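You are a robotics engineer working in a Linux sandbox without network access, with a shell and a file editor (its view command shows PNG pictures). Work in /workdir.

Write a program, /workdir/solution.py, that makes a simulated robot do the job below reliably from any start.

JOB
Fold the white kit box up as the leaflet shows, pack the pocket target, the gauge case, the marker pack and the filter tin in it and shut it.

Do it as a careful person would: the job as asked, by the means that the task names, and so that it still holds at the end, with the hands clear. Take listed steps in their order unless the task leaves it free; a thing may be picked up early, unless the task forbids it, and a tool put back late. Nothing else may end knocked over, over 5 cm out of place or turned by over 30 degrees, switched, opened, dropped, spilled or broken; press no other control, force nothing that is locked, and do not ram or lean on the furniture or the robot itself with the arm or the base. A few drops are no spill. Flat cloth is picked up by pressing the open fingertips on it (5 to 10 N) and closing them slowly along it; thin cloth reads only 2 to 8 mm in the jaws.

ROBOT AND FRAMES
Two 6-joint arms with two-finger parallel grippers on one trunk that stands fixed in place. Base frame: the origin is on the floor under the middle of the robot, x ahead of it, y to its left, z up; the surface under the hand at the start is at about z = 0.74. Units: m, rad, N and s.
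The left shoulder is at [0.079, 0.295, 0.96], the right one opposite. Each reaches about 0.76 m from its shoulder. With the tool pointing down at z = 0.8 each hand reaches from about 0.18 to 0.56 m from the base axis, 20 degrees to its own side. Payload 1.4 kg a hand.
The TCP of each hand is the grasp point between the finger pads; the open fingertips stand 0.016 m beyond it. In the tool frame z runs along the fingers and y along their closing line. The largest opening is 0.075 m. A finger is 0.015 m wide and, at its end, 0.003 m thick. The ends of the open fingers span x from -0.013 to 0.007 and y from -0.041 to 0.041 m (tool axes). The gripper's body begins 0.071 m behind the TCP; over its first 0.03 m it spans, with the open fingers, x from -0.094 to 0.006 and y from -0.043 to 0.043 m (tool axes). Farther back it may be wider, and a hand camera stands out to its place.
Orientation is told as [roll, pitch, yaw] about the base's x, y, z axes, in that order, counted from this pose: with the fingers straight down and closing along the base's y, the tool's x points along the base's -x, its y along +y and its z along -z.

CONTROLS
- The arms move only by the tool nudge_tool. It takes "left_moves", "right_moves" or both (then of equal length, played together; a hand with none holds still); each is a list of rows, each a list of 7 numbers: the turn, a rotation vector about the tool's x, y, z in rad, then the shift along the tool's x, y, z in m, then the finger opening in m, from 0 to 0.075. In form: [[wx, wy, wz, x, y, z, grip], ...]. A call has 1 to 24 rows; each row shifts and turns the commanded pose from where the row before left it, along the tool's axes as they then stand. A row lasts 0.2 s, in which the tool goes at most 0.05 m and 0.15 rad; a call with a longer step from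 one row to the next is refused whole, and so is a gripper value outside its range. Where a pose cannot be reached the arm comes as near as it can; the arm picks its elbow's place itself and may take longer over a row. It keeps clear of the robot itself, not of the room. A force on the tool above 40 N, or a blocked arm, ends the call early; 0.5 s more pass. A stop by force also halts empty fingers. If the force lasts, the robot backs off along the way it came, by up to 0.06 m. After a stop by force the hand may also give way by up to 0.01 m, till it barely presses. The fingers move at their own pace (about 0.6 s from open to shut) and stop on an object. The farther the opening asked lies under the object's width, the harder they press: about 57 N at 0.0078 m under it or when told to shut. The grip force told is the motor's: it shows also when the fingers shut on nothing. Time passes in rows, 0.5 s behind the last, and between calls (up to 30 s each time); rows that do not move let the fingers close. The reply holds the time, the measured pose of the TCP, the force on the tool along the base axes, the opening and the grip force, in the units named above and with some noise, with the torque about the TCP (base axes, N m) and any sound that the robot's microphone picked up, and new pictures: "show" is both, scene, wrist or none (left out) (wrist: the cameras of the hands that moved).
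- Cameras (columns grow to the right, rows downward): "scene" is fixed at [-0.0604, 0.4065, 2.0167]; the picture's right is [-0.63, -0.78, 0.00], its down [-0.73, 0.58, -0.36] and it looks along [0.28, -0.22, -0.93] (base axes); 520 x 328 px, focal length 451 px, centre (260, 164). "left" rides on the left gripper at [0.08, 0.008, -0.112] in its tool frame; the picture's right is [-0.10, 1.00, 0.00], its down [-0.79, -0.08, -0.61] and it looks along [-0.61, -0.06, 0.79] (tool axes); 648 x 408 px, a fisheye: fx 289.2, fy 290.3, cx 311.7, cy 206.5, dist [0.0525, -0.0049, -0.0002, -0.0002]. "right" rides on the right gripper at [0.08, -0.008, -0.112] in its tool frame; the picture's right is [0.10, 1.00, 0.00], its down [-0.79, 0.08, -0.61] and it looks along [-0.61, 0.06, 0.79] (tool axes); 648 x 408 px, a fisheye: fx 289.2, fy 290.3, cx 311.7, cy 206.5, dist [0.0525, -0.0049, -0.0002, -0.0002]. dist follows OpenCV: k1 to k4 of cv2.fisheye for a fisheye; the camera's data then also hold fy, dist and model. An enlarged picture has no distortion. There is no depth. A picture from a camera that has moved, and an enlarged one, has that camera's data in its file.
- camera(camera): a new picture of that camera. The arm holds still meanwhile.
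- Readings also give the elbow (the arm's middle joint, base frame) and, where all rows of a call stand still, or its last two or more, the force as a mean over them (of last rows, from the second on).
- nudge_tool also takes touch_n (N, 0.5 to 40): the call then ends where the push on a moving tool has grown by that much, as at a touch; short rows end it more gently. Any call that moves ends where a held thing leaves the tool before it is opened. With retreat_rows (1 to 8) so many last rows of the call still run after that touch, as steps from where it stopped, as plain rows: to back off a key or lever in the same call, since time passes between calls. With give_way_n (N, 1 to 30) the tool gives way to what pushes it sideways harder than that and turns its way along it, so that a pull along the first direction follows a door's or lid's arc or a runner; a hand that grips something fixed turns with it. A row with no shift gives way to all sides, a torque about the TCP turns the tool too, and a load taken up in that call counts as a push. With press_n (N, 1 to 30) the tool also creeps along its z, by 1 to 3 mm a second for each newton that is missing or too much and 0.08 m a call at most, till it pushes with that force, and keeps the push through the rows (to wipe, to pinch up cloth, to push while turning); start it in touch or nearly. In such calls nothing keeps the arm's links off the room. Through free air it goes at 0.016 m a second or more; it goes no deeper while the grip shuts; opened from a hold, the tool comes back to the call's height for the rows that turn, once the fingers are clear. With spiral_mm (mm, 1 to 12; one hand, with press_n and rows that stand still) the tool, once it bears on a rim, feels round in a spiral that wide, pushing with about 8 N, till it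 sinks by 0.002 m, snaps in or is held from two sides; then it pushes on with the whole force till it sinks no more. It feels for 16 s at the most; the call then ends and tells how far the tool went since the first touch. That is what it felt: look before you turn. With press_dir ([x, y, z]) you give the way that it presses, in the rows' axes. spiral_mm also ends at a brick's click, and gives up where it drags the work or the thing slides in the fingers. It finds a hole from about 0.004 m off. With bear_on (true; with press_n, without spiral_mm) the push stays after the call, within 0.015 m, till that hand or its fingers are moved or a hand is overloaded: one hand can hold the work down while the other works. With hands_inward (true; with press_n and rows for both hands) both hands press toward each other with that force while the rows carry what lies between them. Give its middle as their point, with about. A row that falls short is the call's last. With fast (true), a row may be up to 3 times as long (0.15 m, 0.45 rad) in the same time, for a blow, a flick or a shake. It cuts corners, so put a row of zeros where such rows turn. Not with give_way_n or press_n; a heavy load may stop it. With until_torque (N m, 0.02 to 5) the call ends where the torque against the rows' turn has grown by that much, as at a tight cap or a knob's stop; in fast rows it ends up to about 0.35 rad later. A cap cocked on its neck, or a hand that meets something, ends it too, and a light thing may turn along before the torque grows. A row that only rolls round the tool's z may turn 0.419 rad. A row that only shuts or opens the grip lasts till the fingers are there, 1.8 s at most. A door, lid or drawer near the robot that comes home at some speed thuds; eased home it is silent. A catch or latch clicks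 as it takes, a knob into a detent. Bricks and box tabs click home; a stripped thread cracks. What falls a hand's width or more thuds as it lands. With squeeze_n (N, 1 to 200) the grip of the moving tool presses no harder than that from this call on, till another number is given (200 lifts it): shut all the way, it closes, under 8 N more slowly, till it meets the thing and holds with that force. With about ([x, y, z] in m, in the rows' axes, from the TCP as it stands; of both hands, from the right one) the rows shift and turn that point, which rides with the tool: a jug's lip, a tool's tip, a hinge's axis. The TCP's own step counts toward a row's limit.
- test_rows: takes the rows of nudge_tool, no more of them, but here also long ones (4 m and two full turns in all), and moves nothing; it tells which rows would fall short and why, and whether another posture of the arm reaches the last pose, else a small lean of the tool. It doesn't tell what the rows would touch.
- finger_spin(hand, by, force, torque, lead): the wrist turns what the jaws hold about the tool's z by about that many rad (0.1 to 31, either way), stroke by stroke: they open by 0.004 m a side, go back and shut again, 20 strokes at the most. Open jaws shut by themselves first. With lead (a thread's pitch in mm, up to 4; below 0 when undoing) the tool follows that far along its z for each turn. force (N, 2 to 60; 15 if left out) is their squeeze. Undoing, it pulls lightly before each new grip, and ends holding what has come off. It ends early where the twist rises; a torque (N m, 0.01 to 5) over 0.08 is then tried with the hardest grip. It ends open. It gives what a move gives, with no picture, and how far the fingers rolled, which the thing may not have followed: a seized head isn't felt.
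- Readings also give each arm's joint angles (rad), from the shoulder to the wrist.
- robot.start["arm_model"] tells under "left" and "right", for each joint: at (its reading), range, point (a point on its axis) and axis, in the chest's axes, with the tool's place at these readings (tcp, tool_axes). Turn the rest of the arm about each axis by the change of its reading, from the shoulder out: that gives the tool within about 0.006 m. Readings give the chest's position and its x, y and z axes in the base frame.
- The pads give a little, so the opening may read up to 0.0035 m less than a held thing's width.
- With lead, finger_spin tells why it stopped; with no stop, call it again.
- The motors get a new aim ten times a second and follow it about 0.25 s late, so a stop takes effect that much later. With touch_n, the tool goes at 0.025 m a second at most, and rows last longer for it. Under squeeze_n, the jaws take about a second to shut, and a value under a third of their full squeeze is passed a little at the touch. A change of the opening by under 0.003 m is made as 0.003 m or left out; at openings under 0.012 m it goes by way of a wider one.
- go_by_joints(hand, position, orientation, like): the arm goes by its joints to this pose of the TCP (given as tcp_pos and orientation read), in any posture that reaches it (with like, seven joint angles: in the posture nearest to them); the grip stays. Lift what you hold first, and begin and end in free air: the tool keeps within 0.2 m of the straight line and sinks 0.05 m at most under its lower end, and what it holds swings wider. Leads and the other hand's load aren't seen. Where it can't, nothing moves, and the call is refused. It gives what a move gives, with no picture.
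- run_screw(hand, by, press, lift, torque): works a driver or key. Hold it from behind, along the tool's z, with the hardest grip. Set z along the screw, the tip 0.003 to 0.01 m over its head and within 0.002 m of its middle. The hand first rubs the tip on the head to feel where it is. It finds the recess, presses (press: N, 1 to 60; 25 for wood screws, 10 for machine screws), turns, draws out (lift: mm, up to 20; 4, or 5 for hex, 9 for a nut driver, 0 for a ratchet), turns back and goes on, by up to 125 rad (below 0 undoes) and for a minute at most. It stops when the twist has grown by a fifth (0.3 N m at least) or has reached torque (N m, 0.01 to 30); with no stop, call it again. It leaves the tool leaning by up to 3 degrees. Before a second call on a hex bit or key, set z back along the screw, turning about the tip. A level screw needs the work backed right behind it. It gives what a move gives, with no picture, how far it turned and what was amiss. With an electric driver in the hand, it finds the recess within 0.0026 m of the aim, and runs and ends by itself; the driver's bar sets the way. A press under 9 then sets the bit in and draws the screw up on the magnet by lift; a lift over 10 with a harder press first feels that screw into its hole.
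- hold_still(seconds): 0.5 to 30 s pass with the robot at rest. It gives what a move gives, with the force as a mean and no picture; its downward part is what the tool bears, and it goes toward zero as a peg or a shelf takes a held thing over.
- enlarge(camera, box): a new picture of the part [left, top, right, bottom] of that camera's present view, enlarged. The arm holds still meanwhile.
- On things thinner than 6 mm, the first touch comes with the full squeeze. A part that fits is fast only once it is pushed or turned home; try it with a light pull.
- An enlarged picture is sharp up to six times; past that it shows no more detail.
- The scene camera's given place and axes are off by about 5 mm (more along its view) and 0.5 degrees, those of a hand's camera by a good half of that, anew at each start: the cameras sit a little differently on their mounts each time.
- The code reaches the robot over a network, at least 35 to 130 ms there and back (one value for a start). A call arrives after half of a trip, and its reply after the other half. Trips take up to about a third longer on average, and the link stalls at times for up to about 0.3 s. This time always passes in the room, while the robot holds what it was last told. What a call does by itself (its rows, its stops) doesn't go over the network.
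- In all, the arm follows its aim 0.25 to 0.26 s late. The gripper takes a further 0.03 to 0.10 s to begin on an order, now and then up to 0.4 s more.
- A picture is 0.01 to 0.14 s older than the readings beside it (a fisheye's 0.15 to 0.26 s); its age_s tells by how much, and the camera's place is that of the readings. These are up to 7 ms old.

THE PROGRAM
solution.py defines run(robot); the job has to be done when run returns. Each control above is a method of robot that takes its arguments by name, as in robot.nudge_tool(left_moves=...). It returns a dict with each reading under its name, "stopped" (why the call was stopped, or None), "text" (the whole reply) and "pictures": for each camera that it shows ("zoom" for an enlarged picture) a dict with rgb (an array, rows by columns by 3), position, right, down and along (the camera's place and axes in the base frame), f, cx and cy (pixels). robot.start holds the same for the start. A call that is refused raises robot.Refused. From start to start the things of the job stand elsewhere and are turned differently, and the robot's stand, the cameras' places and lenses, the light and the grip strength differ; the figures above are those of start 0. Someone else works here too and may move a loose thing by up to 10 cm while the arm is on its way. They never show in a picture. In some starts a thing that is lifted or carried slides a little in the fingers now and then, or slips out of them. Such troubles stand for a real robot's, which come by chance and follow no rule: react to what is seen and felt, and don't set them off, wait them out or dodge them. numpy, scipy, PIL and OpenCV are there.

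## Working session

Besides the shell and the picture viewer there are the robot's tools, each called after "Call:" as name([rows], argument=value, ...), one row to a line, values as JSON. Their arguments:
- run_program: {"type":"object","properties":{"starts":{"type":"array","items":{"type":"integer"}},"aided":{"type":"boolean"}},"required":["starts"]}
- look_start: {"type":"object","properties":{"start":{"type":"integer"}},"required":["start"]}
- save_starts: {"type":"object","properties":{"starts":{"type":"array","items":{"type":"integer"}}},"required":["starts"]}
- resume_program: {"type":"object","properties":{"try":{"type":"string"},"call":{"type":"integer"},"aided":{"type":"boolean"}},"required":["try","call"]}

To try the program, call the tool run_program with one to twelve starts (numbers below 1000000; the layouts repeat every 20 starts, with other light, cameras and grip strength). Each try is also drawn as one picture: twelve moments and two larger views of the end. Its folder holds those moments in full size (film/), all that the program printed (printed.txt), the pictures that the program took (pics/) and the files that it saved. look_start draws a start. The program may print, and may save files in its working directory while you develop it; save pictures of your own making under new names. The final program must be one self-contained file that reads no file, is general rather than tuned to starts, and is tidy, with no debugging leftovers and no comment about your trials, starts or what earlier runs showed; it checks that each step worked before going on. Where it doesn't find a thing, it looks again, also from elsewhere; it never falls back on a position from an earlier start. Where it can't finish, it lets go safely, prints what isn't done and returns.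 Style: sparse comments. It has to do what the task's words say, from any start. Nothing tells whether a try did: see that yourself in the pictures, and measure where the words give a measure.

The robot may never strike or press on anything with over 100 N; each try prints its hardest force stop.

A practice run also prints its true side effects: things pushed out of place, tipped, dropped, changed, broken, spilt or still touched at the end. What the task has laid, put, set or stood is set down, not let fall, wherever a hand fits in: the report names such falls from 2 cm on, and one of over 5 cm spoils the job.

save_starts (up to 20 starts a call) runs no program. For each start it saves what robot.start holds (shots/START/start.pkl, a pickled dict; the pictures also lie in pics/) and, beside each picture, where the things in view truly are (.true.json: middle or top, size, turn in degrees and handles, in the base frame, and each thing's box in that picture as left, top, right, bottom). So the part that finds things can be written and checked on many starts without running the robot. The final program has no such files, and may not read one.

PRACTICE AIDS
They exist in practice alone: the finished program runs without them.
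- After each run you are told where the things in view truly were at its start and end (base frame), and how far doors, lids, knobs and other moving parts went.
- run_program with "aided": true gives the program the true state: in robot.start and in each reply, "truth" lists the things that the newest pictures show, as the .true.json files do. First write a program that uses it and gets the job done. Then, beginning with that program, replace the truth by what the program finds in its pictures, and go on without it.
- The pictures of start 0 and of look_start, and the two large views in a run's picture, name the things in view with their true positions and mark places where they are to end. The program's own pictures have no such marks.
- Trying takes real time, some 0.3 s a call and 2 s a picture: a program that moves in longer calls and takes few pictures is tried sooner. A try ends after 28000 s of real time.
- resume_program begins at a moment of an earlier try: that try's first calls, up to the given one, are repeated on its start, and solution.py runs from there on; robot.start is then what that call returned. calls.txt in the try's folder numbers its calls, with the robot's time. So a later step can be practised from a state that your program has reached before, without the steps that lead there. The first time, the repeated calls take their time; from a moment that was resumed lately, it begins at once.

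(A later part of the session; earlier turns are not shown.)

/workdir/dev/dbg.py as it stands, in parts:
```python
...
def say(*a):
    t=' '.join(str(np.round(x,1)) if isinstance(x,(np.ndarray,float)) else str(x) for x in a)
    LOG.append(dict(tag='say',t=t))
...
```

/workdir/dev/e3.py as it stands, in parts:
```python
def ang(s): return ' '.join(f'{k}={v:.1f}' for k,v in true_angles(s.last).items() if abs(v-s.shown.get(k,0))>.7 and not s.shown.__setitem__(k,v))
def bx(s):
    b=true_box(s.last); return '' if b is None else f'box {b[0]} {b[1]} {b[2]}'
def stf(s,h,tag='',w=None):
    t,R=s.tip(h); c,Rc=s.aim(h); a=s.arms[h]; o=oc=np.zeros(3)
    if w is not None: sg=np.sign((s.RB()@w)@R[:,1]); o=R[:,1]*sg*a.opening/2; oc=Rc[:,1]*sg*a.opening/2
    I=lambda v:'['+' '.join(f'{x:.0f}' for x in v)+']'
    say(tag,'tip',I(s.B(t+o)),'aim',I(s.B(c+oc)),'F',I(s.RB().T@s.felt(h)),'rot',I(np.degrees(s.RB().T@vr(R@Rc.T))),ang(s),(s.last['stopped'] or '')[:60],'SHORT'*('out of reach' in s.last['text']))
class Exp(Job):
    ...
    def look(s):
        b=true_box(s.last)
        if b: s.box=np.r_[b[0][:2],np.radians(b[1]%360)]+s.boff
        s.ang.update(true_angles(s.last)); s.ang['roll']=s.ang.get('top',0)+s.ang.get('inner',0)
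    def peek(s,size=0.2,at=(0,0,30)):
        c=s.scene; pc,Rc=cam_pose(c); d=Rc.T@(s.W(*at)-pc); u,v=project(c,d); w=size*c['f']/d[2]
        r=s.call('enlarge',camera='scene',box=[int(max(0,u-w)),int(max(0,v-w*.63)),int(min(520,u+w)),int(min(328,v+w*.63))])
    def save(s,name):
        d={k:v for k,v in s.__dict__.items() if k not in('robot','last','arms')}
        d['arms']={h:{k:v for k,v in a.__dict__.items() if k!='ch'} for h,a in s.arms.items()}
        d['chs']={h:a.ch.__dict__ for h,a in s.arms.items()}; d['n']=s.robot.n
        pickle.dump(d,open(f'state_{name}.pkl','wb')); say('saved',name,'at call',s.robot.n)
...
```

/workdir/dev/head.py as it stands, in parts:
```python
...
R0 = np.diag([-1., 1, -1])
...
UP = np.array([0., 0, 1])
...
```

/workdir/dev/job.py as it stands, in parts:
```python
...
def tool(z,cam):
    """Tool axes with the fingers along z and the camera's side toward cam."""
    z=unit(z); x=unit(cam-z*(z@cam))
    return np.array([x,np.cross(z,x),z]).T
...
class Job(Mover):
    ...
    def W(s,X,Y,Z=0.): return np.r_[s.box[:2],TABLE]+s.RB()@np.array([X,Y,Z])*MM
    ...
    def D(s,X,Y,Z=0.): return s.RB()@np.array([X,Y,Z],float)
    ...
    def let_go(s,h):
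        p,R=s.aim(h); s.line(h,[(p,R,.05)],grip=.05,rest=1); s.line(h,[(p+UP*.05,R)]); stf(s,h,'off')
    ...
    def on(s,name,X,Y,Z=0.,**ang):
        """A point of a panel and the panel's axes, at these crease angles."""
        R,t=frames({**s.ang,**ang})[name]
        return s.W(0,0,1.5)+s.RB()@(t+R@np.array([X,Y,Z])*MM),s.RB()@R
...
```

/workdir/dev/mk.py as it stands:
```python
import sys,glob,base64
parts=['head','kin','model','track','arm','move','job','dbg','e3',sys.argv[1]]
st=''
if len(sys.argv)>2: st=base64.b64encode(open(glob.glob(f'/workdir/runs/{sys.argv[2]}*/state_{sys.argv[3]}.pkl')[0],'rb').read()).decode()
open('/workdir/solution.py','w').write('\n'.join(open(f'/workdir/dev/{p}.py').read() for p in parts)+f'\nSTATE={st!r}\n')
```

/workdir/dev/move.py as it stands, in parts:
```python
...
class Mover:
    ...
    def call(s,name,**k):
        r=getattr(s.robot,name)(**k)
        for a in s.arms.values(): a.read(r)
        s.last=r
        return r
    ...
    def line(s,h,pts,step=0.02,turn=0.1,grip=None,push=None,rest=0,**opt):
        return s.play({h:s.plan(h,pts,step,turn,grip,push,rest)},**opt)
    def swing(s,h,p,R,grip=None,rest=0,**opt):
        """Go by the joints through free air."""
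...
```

```bash
cd /workdir/dev && cat arm.py move.py
```

```text
CAL_SIG=np.r_[[.05]*6,[.004,.006,.012,.02],[.003],[.003]*3,[.006]*3,[.012]*2,[.015,.015,.008]]
LINK_MASS=np.array([1.4,1.0,.45,.4,.65])
class Arm:
    """One arm: its readings, its commanded pose, and a model of where the tool truly is."""
    def __init__(s,start,h):
        s.h=h; s.ch=Chain(start,h); s.cal=np.zeros(len(CAL_SIG))
        s.q=np.array(start[h+'_joint angles'])[J6]; s.way=0.
        s.read(start); s.cmd=read_pose(start,h); s.grip=start[h+'_opening']
        pc,Rc=cam_pose(start['pictures'][h]); p,R=s.cmd
        s.mount=(R.T@(pc-p),R.T@Rc)
    def read(s,r):
        if s.h+'_tcp_pos' not in r: return
        q=s.ch.ik(*read_pose(r,s.h),np.array(r[s.h+'_joint angles'])[J6])[0]
        s.way=float(np.clip(s.way+(q[0]-s.q[0])/0.01,-1,1)); s.q=q
        s.force=np.array(r[s.h+'_contact_force']); s.opening=r[s.h+'_opening']
    def load(s,q):
        p,R,P,A=s.ch.fk(q)
        com=np.vstack([(P[1:5]+P[2:6])/2,p+R@[-.044,0,-.1]])
        m=np.cumsum((com*LINK_MASS[:,None])[::-1],0)[::-1]-np.cumsum(LINK_MASS[::-1])[::-1,None]*P[1:]
        return -9.81*(A[1:5,0]*m[:4,1]-A[1:5,1]*m[:4,0])-[7.5,4.5,.6,0]
    def slip(s,q,cal,way=0.,load=None):
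        d=cal[:6].copy(); d[1:5]+=cal[6:10]*(s.load(q) if load is None else load); d[0]+=cal[10]*way
        return d
    def true(s,q=None,cal=None,way=None,load=None):
        q=s.q if q is None else q; cal=s.cal if cal is None else cal
        p,R,_,_=s.ch.fk(q+s.slip(q,cal,s.way if way is None else way,load))
        K=skew([cal[17],cal[18],0]); Q=np.eye(3)+K+K@K/2
        return s.ch.pt[0]+Q@(p-s.ch.pt[0])+cal[19:22],Q@R
    def camera(s,q=None,cal=None,way=None,load=None):
        cal=s.cal if cal is None else cal
        p,R=s.true(q,cal,way,load)
        return p+R@(s.mount[0]+cal[11:14]),R@rv(cal[14:17])@s.mount[1]
    def solve(s,p,R,q=None):
        """Joint readings at which the tool truly has this pose, and how far that falls short."""
        q=s.q if q is None else q
        Q=rv([-s.cal[17],-s.cal[18],0]); p=s.ch.pt[0]+Q@(p-s.ch.pt[0]-s.cal[19:22]); R=Q@R
        d=s.slip(q,s.cal)
        qt,e=s.ch.ik(p,R,q+d,free=True)
        q=qt-s.slip(qt-d,s.cal)
        return q,e+0.2*np.maximum(0,np.maximum(s.ch.lo+.03-q,q-s.ch.hi+.03)).sum()+0.2*max(0,0.42-q[2])
def calibrate(arms,shots,box):
    """Fit both arms' errors and the blank's pose to camera poses seen on the flat blank."""
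    n=len(CAL_SIG); hs=list(arms)
    def res(x):
        out=[x[:2*n]]; b=np.r_[x[-3:-1],TABLE+HALF]; Rb=rv([0,0,x[-1]])
        for h,q,way,load,p,R,W in shots:
            i=hs.index(h)*n
            pc,Rc=arms[h].camera(q,x[i:i+n]*CAL_SIG,way,load)
            out.append(W@np.r_[Rb.T@(pc-b)-p,vr(Rb.T@Rc@R.T)])
        return np.concatenate(out)
    x=np.r_[np.concatenate([arms[h].cal/CAL_SIG for h in hs]),box]
    f=least_squares(res,x,x_scale=np.r_[np.ones(2*n),.02,.02,.05],loss='soft_l1',f_scale=2,max_nfev=12)
    for i,h in enumerate(hs): arms[h].cal=f.x[i*n:i*n+n]*CAL_SIG
    return f.x[-3:],f.fun[2*n:].reshape(-1,6)
TIP=np.array([0,0,0.0143])
KP=np.array([80.,80,80,10,10,10])
ZERO=np.zeros(6)
def wrench(F): return np.r_[F,ZERO][:6]
class Fault(Exception):
    pass
def between(a,b,f):
    return a[0]+f*(b[0]-a[0]),rv(f*vr(b[1]@a[1].T))@a[1]
class Mover:
    def __init__(s,robot):
        s.robot=robot; s.arms={h:Arm(robot.start,h) for h in ('left','right')}
        for a in s.arms.values(): s.rebase(a)
    def rebase(s,a):
        a.goal=a.q.copy(); a.qc=a.q.copy(); a.lead=np.zeros(6); a.push=ZERO
    def call(s,name,**k):
        r=getattr(s.robot,name)(**k)
        for a in s.arms.values(): a.read(r)
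        s.last=r
        return r
    def aim(s,h):
        p,R=s.arms[h].true(s.arms[h].goal,way=0.)
        return p+R@TIP,R
    def tip(s,h):
        p,R=s.arms[h].true()
        return p+R@TIP,R
    def joints(s,h,poses,q=None):
        a=s.arms[h]; out=[]; q=a.q if q is None else q; worst=0
        for p,R in poses:
            q,e=a.solve(p-R@TIP,R,q); out.append(q); worst=max(worst,e)
        return out,worst
    def lag(s,a,q):
        load=np.abs(a.load(q)[:2]+[7.5,4.5])
        return np.r_[.0039,.0031+.00138*load[0],.0031+.00125*load[1],.0105,.009,.0075]
    def play(s,plans,**opt):
        """Run rows {hand: [(joints, grip, push)]}, ahead of the joints' friction and give; False if cut short."""
        n=max(len(v) for v in plans.values()); rows={}; ends={}
        for h,plan in plans.items():
            a=s.arms[h]; p0,Ra=a.cmd; rows[h]=[]; ends[h]=[]; q0=a.goal; lead=a.lead
            for q,g,F in plan+plan[-1:]*(n-len(plan)):
                lead=np.clip(lead+(q-q0)/0.0007,-1,1); q0=q
                p,R,P,A=a.ch.fk(q)
                give=(np.cross(A,p+R@TIP-P)@F[:3]+A@F[3:])/KP
                give*=min(1,.1/max(np.linalg.norm(give@np.cross(A,p-P)),1e-9))
                qc=np.clip(q+lead*s.lag(a,q)+give,a.ch.lo+.005,a.ch.hi-.005)
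                p,R=a.ch.fk(qc)[:2]; w=vr(Ra.T@R); d=Ra.T@(p-p0)
                k=min(1,.148/max(np.linalg.norm(w),1e-9),.049/max(np.linalg.norm(d),1e-9))
                p0,Ra=p0+Ra@d*k,Ra@rv(w*k)
                rows[h].append([float(v) for v in (*w*k,*d*k,g)]); ends[h].append(((p0,Ra),qc,q,lead,F,g))
        for i in range(0,n,24):
            r=s.call('nudge_tool',**{h+'_moves':rows[h][i:i+24] for h in rows},**(opt if i+24>=n else {k:v for k,v in opt.items() if k!='show'}))
            early=r['stopped'] or 'out of reach' in r['text']
            for h in rows:
                a=s.arms[h]; a.cmd,a.qc,a.goal,a.lead,a.push,a.grip=ends[h][i:i+24][-1]
                if early: a.cmd=read_pose(r,h); s.rebase(a)
            if early and 'touch_n' not in opt: raise Fault(r['stopped'] or [t for t in r['text'].split('\n') if 'out of reach' in t][0])
            if early: return False
        return True
    def plan(s,h,pts,step=0.02,turn=0.1,grip=None,push=None,rest=0):
        """Rows along straight lines of the fingertips through pts: (p, R[, grip[, push]])."""
        a=s.arms[h]; cur=s.aim(h); g0=a.grip if grip is None else grip; F0=a.push; poses=[]; more=[]
        for w in pts:
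            g=w[2] if len(w)>2 else g0; F=wrench(w[3] if len(w)>3 else ZERO if push is None else push)
            n=int(max(np.linalg.norm(w[0]-cur[0])/step,np.linalg.norm(vr(w[1]@cur[1].T))/turn,np.linalg.norm((F-F0)[:3])/5)-1e-6)+1
            for f in np.arange(1,n+1)/n:
                poses.append(between(cur,w,f)); more.append((g0+f*(g-g0),F0+f*(F-F0)))
            cur=w; g0=g; F0=F
        qs,e=s.joints(h,poses,a.goal)
        if e>0.002: raise Fault(f'the {h} hand cannot reach {np.round(pts[-1][0],3)} ({e:.3f})')
        rows=[(q,*m) for q,m in zip(qs,more)]
        return rows+rows[-1:]*rest
    def line(s,h,pts,step=0.02,turn=0.1,grip=None,push=None,rest=0,**opt):
        return s.play({h:s.plan(h,pts,step,turn,grip,push,rest)},**opt)
    def swing(s,h,p,R,grip=None,rest=0,**opt):
        """Go by the joints through free air."""
        a=s.arms[h]; q0=a.goal
        q1,e=s.reach(h,p,R)
        if e>0.002: raise Fault(f'the {h} hand cannot reach {np.round(p,3)} ({e:.3f})')
        path=[a.ch.fk(q0+f*(q1-q0))[:2] for f in np.linspace(0,1,9)]
        n=int(8*max(max(np.linalg.norm(u[0]-v[0])/0.04,np.linalg.norm(vr(u[1]@v[1].T))/0.135) for u,v in zip(path,path[1:])))+1
        rows=[(q0+f*(q1-q0),a.grip if grip is None else grip,ZERO) for f in np.arange(1,n+1)/n]
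        s.play({h:rows+rows[-1:]*rest},**opt); s.resync(h)
    def resync(s,h):
        """In free air, take a lasting offset of the joints for an error of the commanded pose."""
        a=s.arms[h]; (p,R),(pg,Rg)=a.ch.fk(a.q)[:2],a.ch.fk(a.goal)[:2]
        if np.linalg.norm(p-pg)>.0045 or np.linalg.norm(vr(R@Rg.T))>.03:
            say('resync',h,(p-pg)/MM,np.degrees(vr(R@Rg.T)))
            a.qc=a.qc+a.q-a.goal; a.goal=a.q.copy(); a.cmd=a.ch.fk(a.qc)[:2]
    def reach(s,h,p,R):
        a=s.arms[h]; d=p-a.ch.pt[0]; az=np.arctan2(d[1],d[0])
        roll=np.arctan2(-R[1,0]+R[0,1]*-1,-R[0,0]+R[1,1])-az; roll=(roll+np.pi)%(2*np.pi)-np.pi
        q=np.array([az*a.ch.ax[0,2],.6,1.7,.7,1.57,np.clip(roll*(1 if h=='left' else -1),-2,2)])
        return a.solve(p-R@TIP,R,q)
    def felt(s,h):
        """The push of the tip, from how far the joints stand off their command."""
        a=s.arms[h]; p,R,P,A=a.ch.fk(a.q); lag=s.lag(a,a.q)
        J=np.cross(A,p+R@TIP-P)/(KP*lag)[:,None]
        return np.linalg.lstsq(J,(a.qc-a.q)/lag-a.lead,rcond=None)[0]
```

```bash
cd /workdir/dev && cat job.py dbg.py e3.py y8.py
```

```text
def unit(v): return np.asarray(v,float)/np.linalg.norm(v)
def tool(z,cam):
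    """Tool axes with the fingers along z and the camera's side toward cam."""
    z=unit(z); x=unit(cam-z*(z@cam))
    return np.array([x,np.cross(z,x),z]).T
class Crease:
    def __init__(s,o,ax,out,up): s.o,s.ax,s.out,s.up=o,ax,out,up
    def way(s,deg): return s.out*np.cos(np.radians(deg))+s.up*np.sin(np.radians(deg))
class Job(Mover):
    def RB(s): return rv([0,0,s.box[2]])
    def W(s,X,Y,Z=0.): return np.r_[s.box[:2],TABLE]+s.RB()@np.array([X,Y,Z])*MM
    def B(s,p): return s.RB().T@(p-np.r_[s.box[:2],TABLE])/MM
    def D(s,X,Y,Z=0.): return s.RB()@np.array([X,Y,Z],float)
    def crease(s,name,at):
        """The crease of a panel, seen from the point on it beside the flat blank's point `at`."""
        par,pt,ax,_=PANELS[name] if name!='roll' else ('front',(0,-139.),(-1,0),0); R,t=frames(s.ang)[par]; ax=np.r_[ax,0.]; pt=np.r_[pt,0.]
        o=pt+ax*((np.r_[at,0.]-pt)@ax); Rb=s.RB()
        c=Crease(s.W(0,0,1.5)+Rb@(t+R@o*MM),Rb@R@ax,Rb@R@np.cross(UP,ax),Rb@R@UP); c.r=np.linalg.norm(np.r_[at,0.]-o)*MM
        return c
    def upright(s,h,pts,spin=0.,least=0.):
        """The steepest tool, leaning toward its own arm, that reaches all these points."""
        d=np.mean(pts,0)-s.arms[h].ch.pt[0]
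        for tilt in np.arange(least,56,5.):
            R=rz(np.degrees(np.arctan2(d[1],d[0])))@ry(-tilt)@rz(spin)@R0
            if all(s.reach(h,p+.03*unit(d*[1,1,0])+UP*.03,R)[1]<.001 for p in pts): return R
        raise Fault(f'the {h} hand cannot reach {np.round(pts[0],3)}')
    def rise(s,h,z=.11):
        p,R=s.tip(h)[0],s.aim(h)[1]; a=s.arms[h]
        if a.grip<a.opening-.002: s.line(h,[(p,R,.075,a.push/2)],grip=.075,rest=2)
        if np.any(a.push): s.line(h,[(p,R,a.grip,UP*min(0,a.push[2])/2)])
        back=-R[:,2]/max(.5,-R[2,2])*max(0,TABLE+z-p[2])
        s.line(h,[(p+UP*.012,R),(p+back+UP*.012,R)],step=.03)
    def press(s,h,p,R,force):
        s.swing(h,p+UP*.09,R,grip=0)
        p=p+UP*.006*np.hypot(*R[:2,2])
        s.line(h,[(p+UP*.004,R),(p,R,0,-UP*3),(p,R,0,force)],step=.015)
    def park(s,h):
        s.swing(h,np.r_[.28,-.25,.92] if h=='right' else np.r_[.3,.46,.92],R0)
    def lever(s,h,name,at,cam,last=38.,inset=.009,slide=0.,squeeze=11.,press=13.,assist=7.,n=7,parts=1):
        """Stand one fingertip inside a crease, push the other against the flap's edge and tip the hand over."""
        c=s.crease(name,at); a=s.arms[h]; first=max(0.,s.ang.get(name,0.)); inset=min(inset,.069-c.r)
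        edge=lambda t:c.o+c.r*c.way(t)-HALF*c.way(t+90)
        low=-np.degrees(2*HALF/(c.r+inset)); e=(edge(first)-(c.o-c.out*inset+UP*HALF))@c.way(90+low)
        def pose(f,more,V,P=0.,dz=0.):
            t=first+f*(last-first); A=c.o-c.out*(inset-f*slide)+UP*HALF; E=edge(t)-A; L=np.linalg.norm(E)
            phi=np.degrees(np.arctan2(E@UP,E@c.out)-np.arcsin(e/L)); d=np.sqrt(L*L-e*e)
            mid=A+c.way(phi)*(d+max(0,more))/2+UP*dz; F=-UP*V-c.out*P
            M=np.cross(A-mid,F)*min(1,.8+f*2)+c.ax*.3*min(1,(t-first)/19)
            return mid,tool(-c.way(phi+90),cam),float(np.clip(d+more,0,.075)),np.r_[F,M]
        s.swing(h,*pose(0,0,0,dz=.07)[:2],grip=pose(0,.006,0)[2])
        s.line(h,[pose(0,.006,0,dz=.004)],rest=1,squeeze_n=squeeze)
        s.line(h,[pose(0,.006,2)]*2+[pose(0,.006,press)],rest=1)
        s.line(h,[pose(0,.006,press,assist)],rest=1)
        p,R,g,F=pose(0,0,press,assist); s.line(h,[(p,R,0.,F)],grip=0,rest=4); o0=a.opening; f0=s.last[h+'_grasp_force']
        if slide: inset+=float(np.clip(o0+.001-g,-.012,.004)); a.grip=pose(0,-.002,0)[2]
        for fs in np.array_split(np.linspace(0,1,n+1)[1:],parts):
            s.line(h,[pose(f,-.003 if slide else -1,press,assist*(1-.2*f)) for f in fs],turn=.13,**({'squeeze_n':200} if slide else {}))
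            say('lever',name,first,'open',o0/MM,g/MM,a.opening/MM,pose(fs[-1],0,0)[2]/MM,'grip',f0,s.last[h+'_grasp_force'],a.force,ang(s))
        p,R,g,F=pose(1,0,press/2)
        s.line(h,[(p,R,a.grip,F),(p,R,.075,-UP*2)],rest=1,squeeze_n=200)
        s.line(h,[(p-R[:,2]*.02+UP*.01,R),(p+UP*.07,tool(-UP,cam))],step=.03)
    def erect(s,h,name,at,cam,depth=.016):
        """Close the fingers over a half-raised flap, rising with its edge till it stands between them."""
        c=s.crease(name,at); a=s.arms[h]; first=min(80,s.ang[name]); R=tool(-UP,cam)
        e=min(depth,c.r*np.sin(np.radians(first))-.002)
        def pose(deg,more=0.,V=5.,dz=0.):
            t=np.radians(deg); d=e/np.tan(t)+.003/np.sin(t); V*=np.clip((65-first)/30,.1,1)
            return c.o+c.r*c.way(deg)+c.out*(HALF*np.sin(t)-d/2)+UP*(dz-e),R,float(np.clip(d+more,0,.075)),np.r_[-UP*V,c.ax*.3*min(1,(deg-first)/max(20,first))]
        s.swing(h,*pose(first,dz=.07)[:2],grip=pose(first,.03)[2])
        s.line(h,[pose(first,.03,0,.003)],rest=1,squeeze_n=200); stf(s,h,'at')
        s.line(h,[pose(first,.03,2),pose(first,.01,5),pose(first,-.002,7)],rest=1); stf(s,h,f'in {a.opening:.4f}')
        s.line(h,[pose(t,-.004) for t in np.linspace(first,90,9)[1:]],rest=2); stf(s,h,f'up {a.opening:.4f}')
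        return c,(s.tip(h)[0]-c.o)@UP
    def most(s,h,pose,lo,hi):
        """The largest value up to hi at which pose(value) is in reach."""
        return next((t for t in np.arange(hi,lo,-3.) if s.reach(h,*pose(t)[:2])[1]<.0005),lo)
    def take(s,h,name,at,cam):
        c,r=s.erect(h,name,at,cam,.014); d=(s.tip(h)[0]-c.o)@c.out
        s.box[:2]+=c.out[:2]*d; s.ang[name]=90.
        return max(r,c.r-.017)
    def slide(s,h,to):
        p,R=s.aim(h); b=np.r_[s.box[:2],TABLE]; b1=np.r_[to[:2],TABLE]; turn=(to[2]-s.box[2]+np.pi)%(2*np.pi)-np.pi
        Q=lambda f:rv(UP*turn*f); M=s.arms[h].push[3:]*.7
        s.line(h,[(b+f*(b1-b)+Q(f)@(p-b),Q(f)@R,0.,np.r_[0,0,0,Q(f)@M]) for f in np.linspace(0,1,9)[1:]],step=.02,turn=.07,rest=1)
        s.box=np.array(to,float)
    def let_go(s,h):
        p,R=s.aim(h); s.line(h,[(p,R,.05)],grip=.05,rest=1); s.line(h,[(p+UP*.05,R)]); stf(s,h,'off')
    def overfold(s,h,name,at,cam,r,last):
        c=s.crease(name,at)
        P=lambda deg,M=.3:(c.o+c.way(deg)*r,tool(-c.way(deg),cam),0.,np.r_[-UP*3,c.ax*M])
        last=s.most(h,lambda t:P(t+6),90,last)
        s.line(h,[P(t) for t in np.linspace(90,last,7)[1:]],step=.006,turn=.1,rest=3); stf(s,h,f'turned {r:.4f} {last}')
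        s.line(h,[P(t,.3*(t-80)/(last-80)) for t in np.linspace(last,90,5)[1:]],turn=.13)
    def ear(s,h,name,last=150.,far=.039,depth=.014):
        """Take an ear by its faces and swing it in about its crease."""
        sg=1 if name[-1]=='R' else -1; end=-1 if name[0]=='f' else 1; side='side'+name[-1]; a=s.arms[h]
        turn=sg*end; corner=s.W(sg*91.5,end*83.2,1.5); first=s.ang.get(name,0.)
        def pose(deg,wall,grip,M=0.,dz=0.):
            lean=lambda t:rv(s.D(0,-sg)*np.radians(t-90))@rz(turn*deg); Q=lean(wall); R=lean(stand)@tool(-UP,s.D(0,-turn))
            top=corner+Q@(s.D(0,end)*far+UP*.0456); foot=top-Q@UP*depth/np.sin(np.radians(wall+90-stand))
            mid=(top+R[:,2]*depth+foot)/2
            return mid-R[:,2]*dz,R,grip,np.r_[0,0,0,UP*turn*M]
        wall=min(86,s.ang[side])
        for stand in np.linspace(wall,90,8):
            if s.reach(h,*pose(first,wall,0,dz=.06)[:2])[1]<.0005: break
        s.swing(h,*pose(first,wall,0,dz=.06)[:2],grip=.04)
        s.line(h,[pose(first,wall,.04)],rest=1); stf(s,h,'at')
        s.line(h,[pose(first,wall,.02),pose(first,(wall+stand)/2,.008),pose(first,stand,0.,dz=.001)],rest=2); stf(s,h,f'in {a.opening:.4f} {bx(s)}')
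        s.line(h,[pose(t,stand,0.,.08,.001) for t in np.linspace(first,last,16)[1:]],turn=.14,rest=3); stf(s,h,f'turned {bx(s)}')
        s.line(h,[pose(t,stand,0.,dz=.001) for t in np.linspace(last,last*.55,6)[1:]],turn=.14)
        p,R=s.aim(h); s.line(h,[(p,R,.03)],grip=.03,rest=1); s.line(h,[(p-R[:,2]*.05,R)]); stf(s,h,f'off {bx(s)}')
    def hold(s,h,X,Y,force=9.,spin=0.):
        p=s.W(X,Y,3); R=s.upright(h,[p],spin,least=25); s.press(h,p,R,-UP*force)
    def on(s,name,X,Y,Z=0.,**ang):
        """A point of a panel and the panel's axes, at these crease angles."""
        R,t=frames({**s.ang,**ang})[name]
        return s.W(0,0,1.5)+s.RB()@(t+R@np.array([X,Y,Z])*MM),s.RB()@R
    def raise_front(s,h,X=15.):
        cam=s.D(1,0); c,r=s.erect(h,'roll',(X,-187.1),cam,.014); Y=-139-max(r,c.r-.017)/MM; ax=s.D(-1,0)
        def pose(f,total,H,V,M):
            p,R=s.on('inner',X,Y,front=f,top=(total-f)/2,inner=(total-f)/2)
            return p,tool(R[:,1],cam),0.,np.r_[s.D(0,H,-V),ax*M]
        for w in ((0,100,5,2,.35),(15,115,7,2,.35),(35,132,7,2,.3),(60,145,6,2,.1),(92,150,6,2,0)):
            s.line(h,[pose(*w)],step=.006,rest=2*(w[0]>90)); stf(s,h,f'front {w[0]} {bx(s)}')
        s.line(h,[pose(70,125,3,1,0),pose(50,95,0,0,0)],step=.008); s.let_go(h)
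import pickle
LOG=[]
class Spy:
    def __init__(s,robot):
        s._r=robot; s.start=robot.start; s.Refused=robot.Refused; s.n=0; s.job=None
        LOG.append(dict(tag='start',r=robot.start))
    def __getattr__(s,name):
        def f(**k):
            r=getattr(s._r,name)(**k); s.n+=1
            LOG.append(dict(tag=name,k=k,r=r,n=s.n))
            return r
        return f
def note(tag,**k):
    LOG.append(dict(tag='note',what=tag,**k))
def say(*a):
    t=' '.join(str(np.round(x,1)) if isinstance(x,(np.ndarray,float)) else str(x) for x in a)
    LOG.append(dict(tag='say',t=t))
def dump():
    for e in LOG:
        if 'r' in e:
            e['r']=dict(e['r']); e['r']['pictures']={h:{**c,'rgb':cv2.imencode('.jpg',c['rgb'],[cv2.IMWRITE_JPEG_QUALITY,97])[1]} for h,c in e['r'].get('pictures',{}).items()}
    pickle.dump(LOG,open('log.pkl','wb'))
    open('say.txt','w').write('\n'.join(e['t'] for e in LOG if e['tag']=='say')+'\n')
SHORT={'right side':'sideR','left side':'sideL','right front ear':'fearR','left front ear':'fearL','right back ear':'bearR','left back ear':'bearL','front wall':'front','wall top':'top','inner wall':'inner','back wall':'back','lid':'lid','lid flap':'flap','right lid wing':'wingR','left lid wing':'wingL'}
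def true_angles(r):
    return {SHORT[t['name'][14:]]:t['now'] for t in r.get('truth',[]) if t['name'][14:] in SHORT and 'now' in t}
def true_box(r):
    b=[t for t in r.get('truth',[]) if t['name']=='white kit box']
    return (b[0]['centre'],b[0]['yaw'],b[0]['tilt']) if b else None
def ang(s): return ' '.join(f'{k}={v:.1f}' for k,v in true_angles(s.last).items() if abs(v-s.shown.get(k,0))>.7 and not s.shown.__setitem__(k,v))
def bx(s):
    b=true_box(s.last); return '' if b is None else f'box {b[0]} {b[1]} {b[2]}'
def stf(s,h,tag='',w=None):
    t,R=s.tip(h); c,Rc=s.aim(h); a=s.arms[h]; o=oc=np.zeros(3)
    if w is not None: sg=np.sign((s.RB()@w)@R[:,1]); o=R[:,1]*sg*a.opening/2; oc=Rc[:,1]*sg*a.opening/2
    I=lambda v:'['+' '.join(f'{x:.0f}' for x in v)+']'
    say(tag,'tip',I(s.B(t+o)),'aim',I(s.B(c+oc)),'F',I(s.RB().T@s.felt(h)),'rot',I(np.degrees(s.RB().T@vr(R@Rc.T))),ang(s),(s.last['stopped'] or '')[:60],'SHORT'*('out of reach' in s.last['text']))
class Exp(Job):
    def shot(s,h,wide):
        a=s.arms[h]; c=s.last['pictures'][h]; pc,Rc=a.camera(); Rb=s.RB(); b=np.r_[s.box[:2],TABLE+HALF]
        f=track(View(c),Rb.T@(pc-b),Rb.T@Rc,np.diag([.02**2]*3+[.06**2]*3),{},{},(40,40,25,15,8,4,3) if wide else (15,8,4,3))
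        if f is None or f['good']<80: say('no fit'); return
        s.shots.append((h,a.q,a.way,a.load(a.q),f['p'],f['R'],np.linalg.inv(np.linalg.cholesky(f['cov']+np.diag([.0005**2]*3+[.0015**2]*3)))))
        s.box,_=calibrate(s.arms,s.shots,s.box)
    def calib(s):
        b=true_box(s.robot.start); s.box=np.r_[b[0][:2],np.radians(b[1]%360)]; s.shots=[]; b0=s.box.copy(); s.ang={}; s.shown={}
        for h,other in (('left','right'),('right','left')):
            a=s.arms[h]; o=s.arms[other]
            s.swing(other,np.r_[.3,o.ch.pt[0,1]*1.4,.95],R0)
            for k,(X,Y,Z,pit,rol,spin) in enumerate([(0,-30,130,0,0,0),(60,-60,60,0,0,-80),(-60,-20,60,-20,0,-70),(60,-100,70,0,20,80),(-40,-110,60,-15,-20,70),(0,60,70,-30,0,0),(-40,-120,60,-10,15,0)]):
                if h=='right': Y+=170+max(0,s.box[1]-.17)*800
                p=s.W(X,Y,Z); d=p-a.ch.pt[0]
                R=rz(np.degrees(np.arctan2(d[1],d[0])))@ry(pit)@rx(rol)@rz(spin)@R0
                if s.reach(h,p,R)[1]>.002: say('skip',h,k); continue
                s.swing(h,p,R,grip=.075*(k%2==0),rest=1,show='wrist'); s.shot(h,k<2)
            p,R=s.tip(h); s.line(h,[(p+UP*.08,R)])
        s.boff=s.box-b0; say('boff',s.boff*1e3)
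    def look(s):
        b=true_box(s.last)
        if b: s.box=np.r_[b[0][:2],np.radians(b[1]%360)]+s.boff
        s.ang.update(true_angles(s.last)); s.ang['roll']=s.ang.get('top',0)+s.ang.get('inner',0)
    def peek(s,size=0.2,at=(0,0,30)):
        c=s.scene; pc,Rc=cam_pose(c); d=Rc.T@(s.W(*at)-pc); u,v=project(c,d); w=size*c['f']/d[2]
        r=s.call('enlarge',camera='scene',box=[int(max(0,u-w)),int(max(0,v-w*.63)),int(min(520,u+w)),int(min(328,v+w*.63))])
    def save(s,name):
        d={k:v for k,v in s.__dict__.items() if k not in('robot','last','arms')}
        d['arms']={h:{k:v for k,v in a.__dict__.items() if k!='ch'} for h,a in s.arms.items()}
        d['chs']={h:a.ch.__dict__ for h,a in s.arms.items()}; d['n']=s.robot.n
        pickle.dump(d,open(f'state_{name}.pkl','wb')); say('saved',name,'at call',s.robot.n)
def run(robot):
    import base64,traceback
    np.set_printoptions(suppress=True)
    spy=Spy(robot)
    if STATE:
        d=pickle.loads(base64.b64decode(STATE)); s=Exp.__new__(Exp); s.robot=spy; s.last=robot.start; spy.n=d.pop('n'); arms=d.pop('arms'); chs=d.pop('chs'); s.__dict__.update(d); s.arms={}
        for h in arms:
            a=s.arms[h]=Arm.__new__(Arm); a.__dict__.update(arms[h]); a.ch=Chain.__new__(Chain); a.ch.__dict__.update(chs[h]); a.push=wrench(a.push)
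    else:
        s=Exp(spy); s.scene={k:v for k,v in robot.start['pictures']['scene'].items() if k!='rgb'}
    try:
        if not STATE: s.calib(); s.save('cal')
        main(s)
    except Exception: say(traceback.format_exc()[-500:])
    dump()
def main(s):
    h='left'; s.swing(h,np.r_[.25,.62,.95],R0); s.call('camera',camera='scene'); s.look()
    for k in range(3):
        if s.ang['roll']>16: break
        s.lever(h,'roll',(15,-187.1),s.D(1,0),last=48); s.look(); say(s.ang['roll'],ang(s),bx(s))
    s.save('roll')
    s.raise_front(h); s.look(); say(s.ang); s.save('front')
    s.swing(h,np.r_[.25,.62,.95],R0); s.peek()
```

```bash
cd /workdir/dev && cat track.py y6.py y7.py dry.py last.sh py lib.py sheet.py; ./last.sh | tail -30
```

```text
HINGES=NAMES[1:]
def _below(n,h):
    return n is not None and (n==h or _below(PANELS[n][0],h))
MOVES=np.array([[_below(n,h) for h in HINGES] for n in NAMES])
def hidden(F,eye,P,own,far=1.0,skip=()):
    """Whether a panel cuts the lines from the eye through the points P, before `far` times their length."""
    out=np.zeros(len(P),bool)
    for k,n in enumerate(NAMES):
        if n in skip: continue
        R,t=F[n]; e=(eye-t)@R; Q=(P-t)@R
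        dz=e[2]-Q[:,2]; s=(e[2]-np.sign(e[2])*HALF)/np.where(np.abs(dz)<1e-9,1e-9,dz)
        m=(s>0)&(s<far)&(own!=k)
        if m.any(): out[m]|=inside(POLY[n],e[:2]+s[m,None]*(Q[m,:2]-e[:2]))
    return out
class View:
    def __init__(s,c):
        s.c={k:v for k,v in c.items() if k!='rgb'}
        rgb=cv2.GaussianBlur(c['rgb'].astype('f4'),(0,0),0.8)
        s.red=rgb[...,0]; s.white=np.percentile(s.red,90)
        dark=(rgb[...,1]<0.36*s.white).astype('u1')
        s.dark=cv2.dilate(cv2.morphologyEx(dark,cv2.MORPH_OPEN,np.ones((11,11))),np.ones((5,5)))
def model_edges(ang,eye):
    F=frames(ang); k=EDGES[:,0].astype(int)
    R=np.array([F[n][0] for n in NAMES]); t=np.array([F[n][1] for n in NAMES])
    face=np.sign(((eye-t)*R[:,:,2]).sum(1))
    P=t[k]+np.einsum('nij,nj->ni',R[k],np.c_[EDGES[:,1:3],face[k]*HALF])
    T=np.einsum('nij,nj->ni',R[k][:,:,:2],EDGES[:,3:5])
    N=np.einsum('nij,nj->ni',R[k][:,:,:2],np.c_[EDGES[:,4],-EDGES[:,3]])
    V=eye-P; V/=np.linalg.norm(V,axis=1)[:,None]
    ok=(EDGES[:,5]<0)&(np.abs((V*R[k][:,:,2]).sum(1))>0.15)&~hidden(F,eye,P,k,0.995)
    on_card=hidden(F,eye,P+N*MM,k,9.)
    ok&=~on_card|((V*N).sum(1)>0.15)
    return F,P[ok],T[ok],N[ok],k[ok]
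def track(view,p,R,cov,ang,sig,ranges):
    """Fit the camera's pose in the box frame, and the creases named in sig, to the card's edges."""
    c=view.c; H,W=view.red.shape; free=list(sig); ang=dict(ang); col=[HINGES.index(n) for n in free]
    prior=np.zeros((6+len(free),)*2); prior[:6,:6]=np.linalg.inv(cov)
    prior[6:,6:]=np.diag([np.radians(sig[n])**-2 for n in free])
    x=np.zeros(len(prior)); out=None
    for rg in ranges:
        F,P,T,N,k=model_edges(ang,p)
        uv=project(c,(P-p)@R)
        ok=(uv[:,0]>3)&(uv[:,0]<W-4)&(uv[:,1]>3)&(uv[:,1]<H-4)
        P,T,N,k,uv=P[ok],T[ok],N[ok],k[ok],uv[ok]
        if len(P)<12: return None
        G=np.stack([project(c,(P+d*1e-5-p)@R)-uv for d in np.eye(3)],-1)/1e-5
        t=np.einsum('nij,nj->ni',G,T); n=np.c_[t[:,1],-t[:,0]]; n/=np.linalg.norm(n,axis=1)[:,None]+1e-12
        n*=np.sign((np.einsum('nij,nj->ni',G,N)*n).sum(1))[:,None]
        s=np.arange(-rg-2,rg+2.01,.5); Q=uv[:,None]+s[None,:,None]*n[:,None]
        I=map_coordinates(view.red,[Q[...,1],Q[...,0]],order=1,mode='nearest')
        D=map_coordinates(view.dark,[Q[...,1],Q[...,0]],order=0,mode='nearest')
        g=(I[:,:-4]-I[:,4:])*(D[:,2:-2]==0); s=s[2:-2]
        j=np.argmax(g*np.exp(-.5*(s/rg)**2),1).clip(1,len(s)-2); i=np.arange(len(j))
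        a,b,d=g[i,j-1],g[i,j],g[i,j+1]
        off=s[j]+.25*np.clip((a-d)/np.minimum(a-2*b+d,-1e-6),-1,1)+.37
        seen=D[:,D.shape[1]//2]==0
        ok=(b>0.1*view.white)&(a>0)&(d>0)
        if ok.sum()<12: return None
        g=np.einsum('ni,nij->nj',n,G)
        J=[-g,-np.cross(P-p,g)]
        for h,m in zip(free,col):
            par,pt,ax,_=PANELS[h]; Rp,tp=F[par]
            J.append(((np.cross(Rp@[ax[0],ax[1],0],P-tp-Rp@[pt[0]*MM,pt[1]*MM,0])*g).sum(1)*MOVES[k,m])[:,None])
        J=np.hstack(J); dx=np.zeros(len(x)); sg=max(rg/5,.6)
        for _ in range(5):
            r=off-J@dx; w=ok/(1+(r/sg)**2)**(1 if rg>5 else 2)/sg**2/3
            A=J.T@(J*w[:,None]); dx=np.linalg.solve(A+prior,J.T@(w*off)-prior@x)
        x+=dx; p=p+dx[:3]; R=rv(dx[3:6])@R
        for h,d in zip(free,dx[6:]): ang[h]=ang.get(h,0.)+np.degrees(d)
        good=ok&(np.abs(off-J@dx)<1.2)
        post=np.linalg.inv(A+prior)
        out=dict(p=p,R=R,ang=ang,cov=post[:6,:6],sig=dict(zip(free,np.degrees(np.sqrt(np.diag(post)[6:])))),
                 good=int(good.sum()),seen=int(seen.sum()),
                 hits={n:(int(good[k==i].sum()),int(seen[k==i].sum())) for i,n in enumerate(NAMES)})
    return out
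def main(s):
    s.swing('right',np.r_[.3,-.3,.95],R0); s.swing('left',np.r_[.3,.5,.95],R0); s.call('camera',camera='scene')
    for name,at,cam in (('sideL',(-139,-10),(0,-1)),('sideR',(139,-10),(0,-1)),('inner',(0,-187.1),(1,0)),('wingR',(126.4,190),(0,1))):
        for k in range(2):
            now=s.ang.get(name,0)
            if now>14: break
            try: s.lever('left',name,at,s.D(*cam),last=32 if name[-1]=='R' else 40,parts=3 if k else 1,**(dict(inset=.015,slide=.009,last2=0) if 0 else {}))
            except Fault as e: say(s.robot.n,str(e)[-120:]); s.rise('left')
            s.look(); say('   ',s.ang.get(name),ang(s),bx(s))
    s.save('lev')
def main(s):
    s.look(); h='left'; g=('sideR',(139,-20))
    r=s.take(h,*g,s.D(0,1)); s.slide(h,(.357,.55,np.pi)); s.look(); say(bx(s))
    s.overfold(h,*g,s.D(0,1),r,150); s.slide(h,(.385,.32,np.pi)); s.let_go(h); s.look(); say(bx(s))
    s.hold('right',0,316)
    for name in ('fearL','fearR','bearR','bearL'):
        s.ear('left',name); s.look()
    s.save('ears')
    s.swing('left',np.r_[.25,.55,.95],R0); s.peek()
import sys,os,pickle,numpy as np,runpy,json,glob
os.chdir('/tmp')
G={}; exec(compile(open('/workdir/solution.py').read(),'solution.py','exec'),G)
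n=int(sys.argv[1])%20 if len(sys.argv)>1 else 12
start=pickle.load(open(f'/workdir/shots/{n}/start.pkl','rb'))
class Mock:
    class Refused(Exception):pass
    def __init__(s): s.start=start
    def __getattr__(s,n): return lambda **k:dict(stopped=None,text='every row is in reach',pictures=start['pictures'])
orig=G['Mover'].play
def play(s,plans,**k):
    r=orig(s,plans,**k)
    for a in s.arms.values(): a.q=a.goal.copy(); a.opening=max(a.grip,.002); a.force=np.zeros(3); s.last.update({a.h+'_grasp_force':0})
    return r
G['Mover'].play=play
G['Exp'].look=lambda s,*a,**k:None
def calib(s):
    b=[t for f in glob.glob(f'/workdir/shots/{n}/pics/*.true.json') for t in json.load(open(f))['things'] if t['name']=='white kit box'][0]
    s.box=np.r_[b['centre'][:2],np.radians(b['yaw']%360)]; s.ang={}; s.shown={}; s.boff=np.zeros(3)
G['Exp'].calib=calib
G['run'](Mock())
t=open('/tmp/say.txt').read()
print(t[-600:] if 'Error' in t or 'Fault' in t else 'dry ok')
#!/bin/bash
date +%T; d=$(ls -d /workdir/runs/* | tail -1); cat $d/say.txt; cd /workdir/dev; python3 show.py - "${1:-n>0}" ${2:-0.6} ${3:-5} 2>&1 | tail -1
#!/bin/bash
cd /workdir/dev; PYTHONPATH=/workdir/dev:$PYTHONPATH exec python3 "$@"
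from sheet import *
for f in ('head','kin','model','track','arm'): exec(open(f'/workdir/dev/{f}.py').read())
np.set_printoptions(suppress=True,linewidth=200,precision=2)
import sys,glob,pickle,numpy as np,cv2
def sheet(ims,out,cols=3,scale=1.0,labels=None):
    ims=[cv2.resize(i,None,fx=scale,fy=scale,interpolation=cv2.INTER_AREA) if scale!=1 else i.copy() for i in ims]
    H=max(i.shape[0] for i in ims);W=max(i.shape[1] for i in ims)
    S=np.zeros((H*((len(ims)+cols-1)//cols),W*cols,3),np.uint8)
    for k,i in enumerate(ims):
        i=np.ascontiguousarray(i)
        cv2.putText(i,str(labels[k] if labels else k),(4,16),0,0.55,(255,0,0),2)
        S[k//cols*H:k//cols*H+i.shape[0],k%cols*W:k%cols*W+i.shape[1]]=i
    cv2.imwrite(out,S[:,:,::-1])
def load(run):
    return pickle.load(open(glob.glob(f'/workdir/runs/{run}*/log.pkl')[0],'rb'))
_load=load
def load(run):
    L=_load(run)
    for e in L:
        if 'r' in e:
            for c in e['r'].get('pictures',{}).values():
                if c['rgb'].ndim<3: c['rgb']=cv2.imdecode(c['rgb'],1)
    return L
def pics(L):
    return [(e.get('n',0),h,c) for e in L if 'r' in e for h,c in e['r'].get('pictures',{}).items()]
02:27:43
lever roll 7.1 open 58.5 56.7 22.9 53.5 grip 9.3 0.1 [-2.7  2.1 11.2] inner=9.1 fearL=94.3
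9.5 top=0.4 fearL=72.7 box [0.39, 0.323, 0.742] -180.0 0
lever roll 9.5 open 55.4 56.4 34.1 53.2 grip 8.4 0.1 [-0.4  4.5 12.8] fearL=67.7
9.1 fearL=64.0 box [0.39, 0.323, 0.742] -180.0 0
lever roll 9.1 open 54.9 56.4 44.2 53.3 grip 11.3 6.1 [ 2.4  6.3 11.3] inner=34.1 top=11.4
28.1 inner=27.3 top=0.8 box [0.39, 0.323, 0.742] -180.0 0
saved roll at call 156
at tip [13 -166 16] aim [15 -166 13] F [0 -0 -2] rot [-0 0 -0]   
in 0.0322 tip [16 -164 8] aim [15 -166 10] F [-0 -0 -7] rot [0 -0 0] inner=31.5 top=-0.4  
up 0.0023 tip [15 -142 31] aim [15 -139 36] F [-0 -1 -4] rot [0 -0 1] inner=78.6 top=10.3  
front 0 box [0.39, 0.323, 0.742] -180.0 0 tip [15 -133 35] aim [15 -134 35] F [0 3 -2] rot [-0 -0 1] inner=86.1 front=4.1  
front 15 box [0.39, 0.323, 0.743] -180.0 1 tip [15 -123 45] aim [15 -124 46] F [0 5 -2] rot [-0 -0 1] inner=90.1 front=14.1  
front 35 box [0.391, 0.323, 0.743] -180.0 1 tip [15 -106 56] aim [15 -108 57] F [-0 4 -2] rot [-0 -0 1] inner=85.3 front=37.5 fearL=65.8 sideL=73.0  
front 60 box [0.391, 0.323, 0.741] -180.0 0 tip [15 -82 65] aim [15 -86 66] F [-0 4 -2] rot [1 0 0] inner=71.9 top=7.4 front=65.9 fearL=79.7 sideL=70.0  
front 92 box [0.391, 0.323, 0.741] -180.0 0 tip [15 -52 68] aim [15 -57 70] F [-0 4 -2] rot [1 -0 0] inner=49.6 top=3.4 front=97.0 fearR=109.4 fearL=112.6 sideR=66.6  
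off tip [16 -115 124] aim [15 -117 123] F [-0 -0 -1] rot [0 -0 -0] inner=43.1 top=0.8 front=48.0 fearR=79.2 fearL=77.9 sideR=65.7  
{'sideL': 75.1, 'fearL': 77.9, 'bearL': 78.9, 'front': 48.0, 'back': -0.0, 'top': 0.8, 'inner': 43.1, 'sideR': 65.7, 'fearR': 79.2, 'bearR': 78.2, 'wingR': 0.2, 'flap': -0.1, 'lid': -0.0, 'wingL': 0.1, 'roll': 43.9}
saved front at call 168
```

View /workdir/pics/leaf.png

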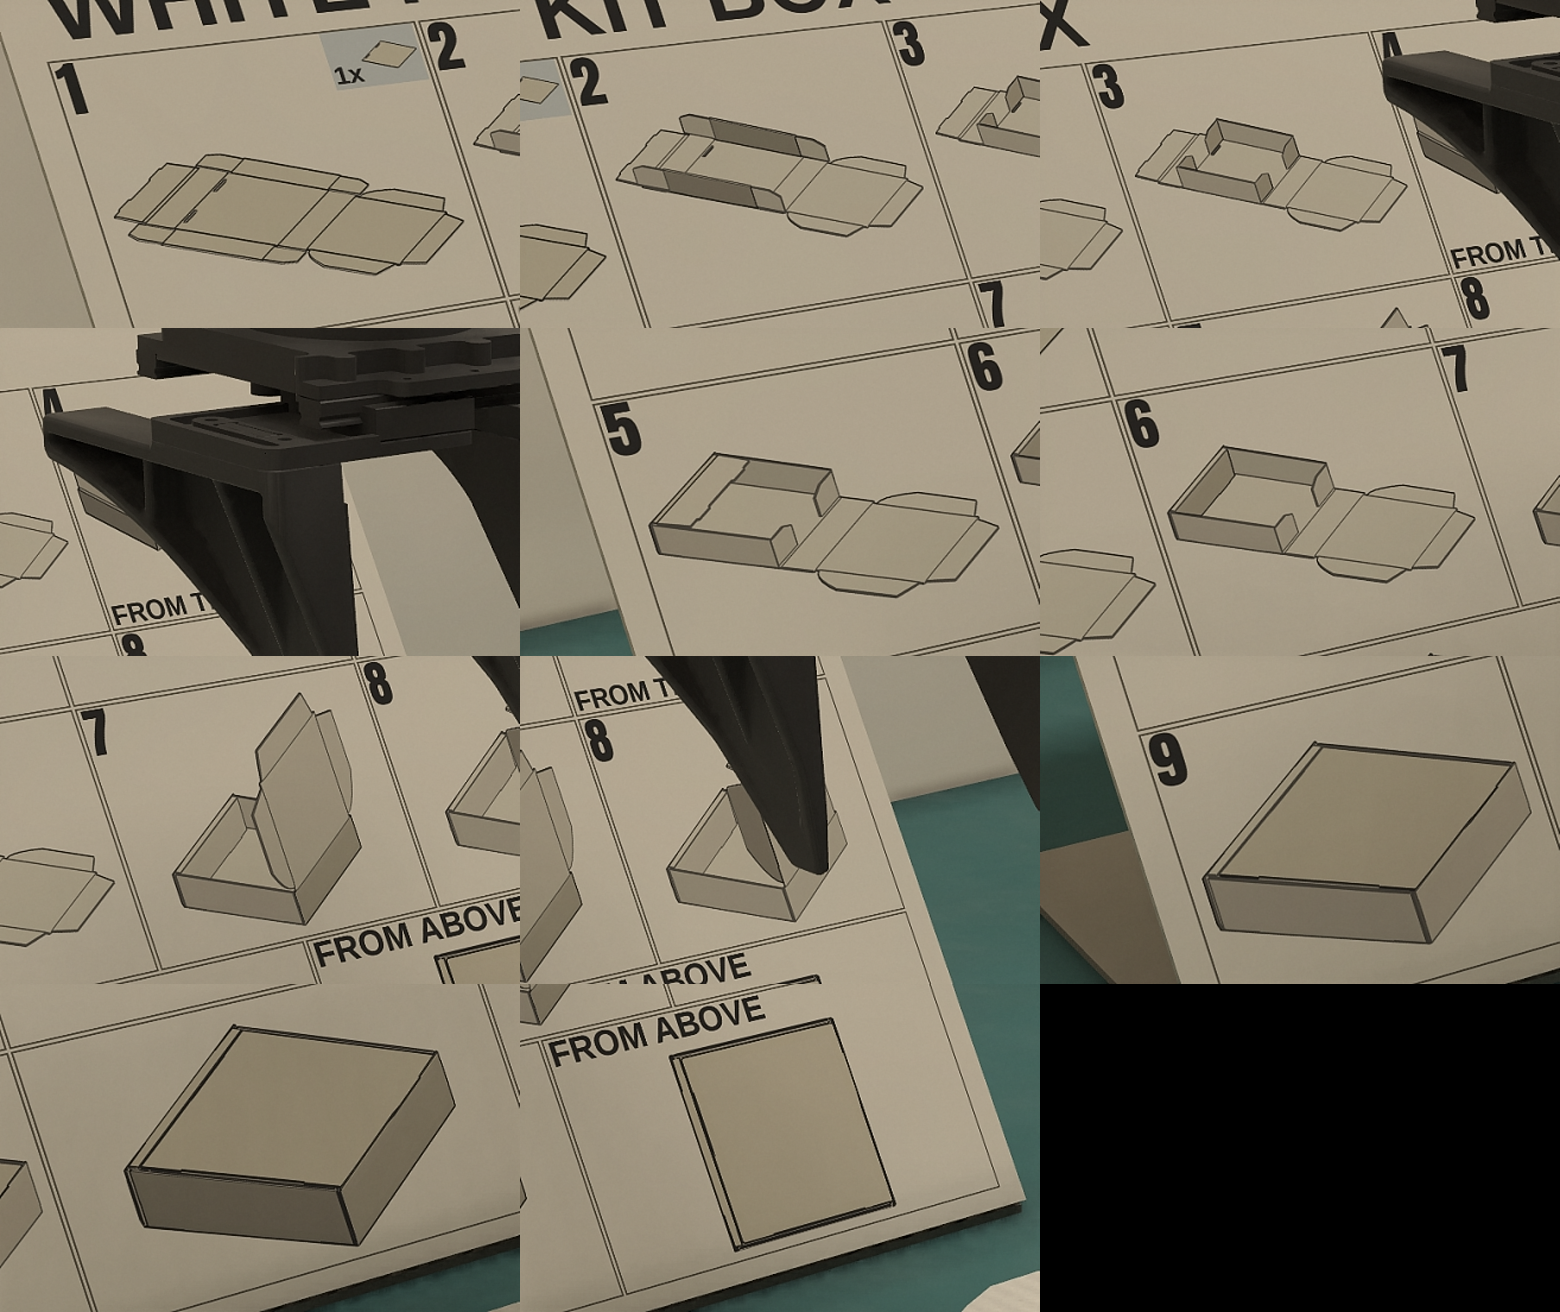

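```bash
cd /workdir/dev && cat >> job.py <<'EOF'
    def roll_in(s,h,X=0.,r=32.):
        """Push the inner wall over and down with one fingertip, then clamp the double wall."""
        cam=s.D(1,0); a=s.arms[h]; f0,i0=s.ang['front'],s.ang['roll']
        def pose(f,total,tilt,grip,H,V,gap=0.):
            top=np.clip(total-110,0,90); p,_=s.on('inner',X,-141.5-r,-2.5-gap,front=f,top=top,inner=total-top)
            z=s.D(0,np.sin(np.radians(tilt)),-np.cos(np.radians(tilt))); y=s.D(0,np.cos(np.radians(tilt)),np.sin(np.radians(tilt)))
            F=s.D(0,H,-V)
            return p-y*grip/2,tool(z,cam),grip,np.r_[F,np.cross(y*grip/2,F)]
        p,R,g,_=pose(f0,i0,25,.045,0,0,12); s.swing(h,p+UP*.04,R,grip=g)
        s.line(h,[(p,R)],rest=1); stf(s,h,'at')
        for w in ((f0+8,i0+8,25,.045,3,1),(70,i0+12,25,.045,3,3),(88,i0+15,22,.045,1.5,7),(90,90,15,.045,0,9),(90,120,8,.04,-1,9),(90,140,0,.03,-1,8)):
            s.line(h,[pose(*w)],step=.006,rest=1); stf(s,h,f'roll {w[:2]} {bx(s)}')
        R=tool(-UP,cam)
        for g,Z,V in ((.022,26,6),(.014,24,4),(0.,23,3)):
            s.line(h,[(s.W(X,-83.2,Z),R,g,-UP*V)],step=.003,rest=3); stf(s,h,f'clamp {a.opening:.4f} {s.last[h+"_grasp_force"]} {"click" in s.last["text"]} {bx(s)}')
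EOF
cat > y9.py <<'EOF'
def main(s):
    h='left'; s.look()
    s.roll_in(h); s.call('camera',camera='left'); s.peek(); s.save('clamp')
    s.let_go(h); s.look(); say(s.ang)
    s.swing(h,np.r_[.25,.62,.95],R0); s.peek()
EOF
python3 mk.py y9 048 front
```

```text
(no output)
```

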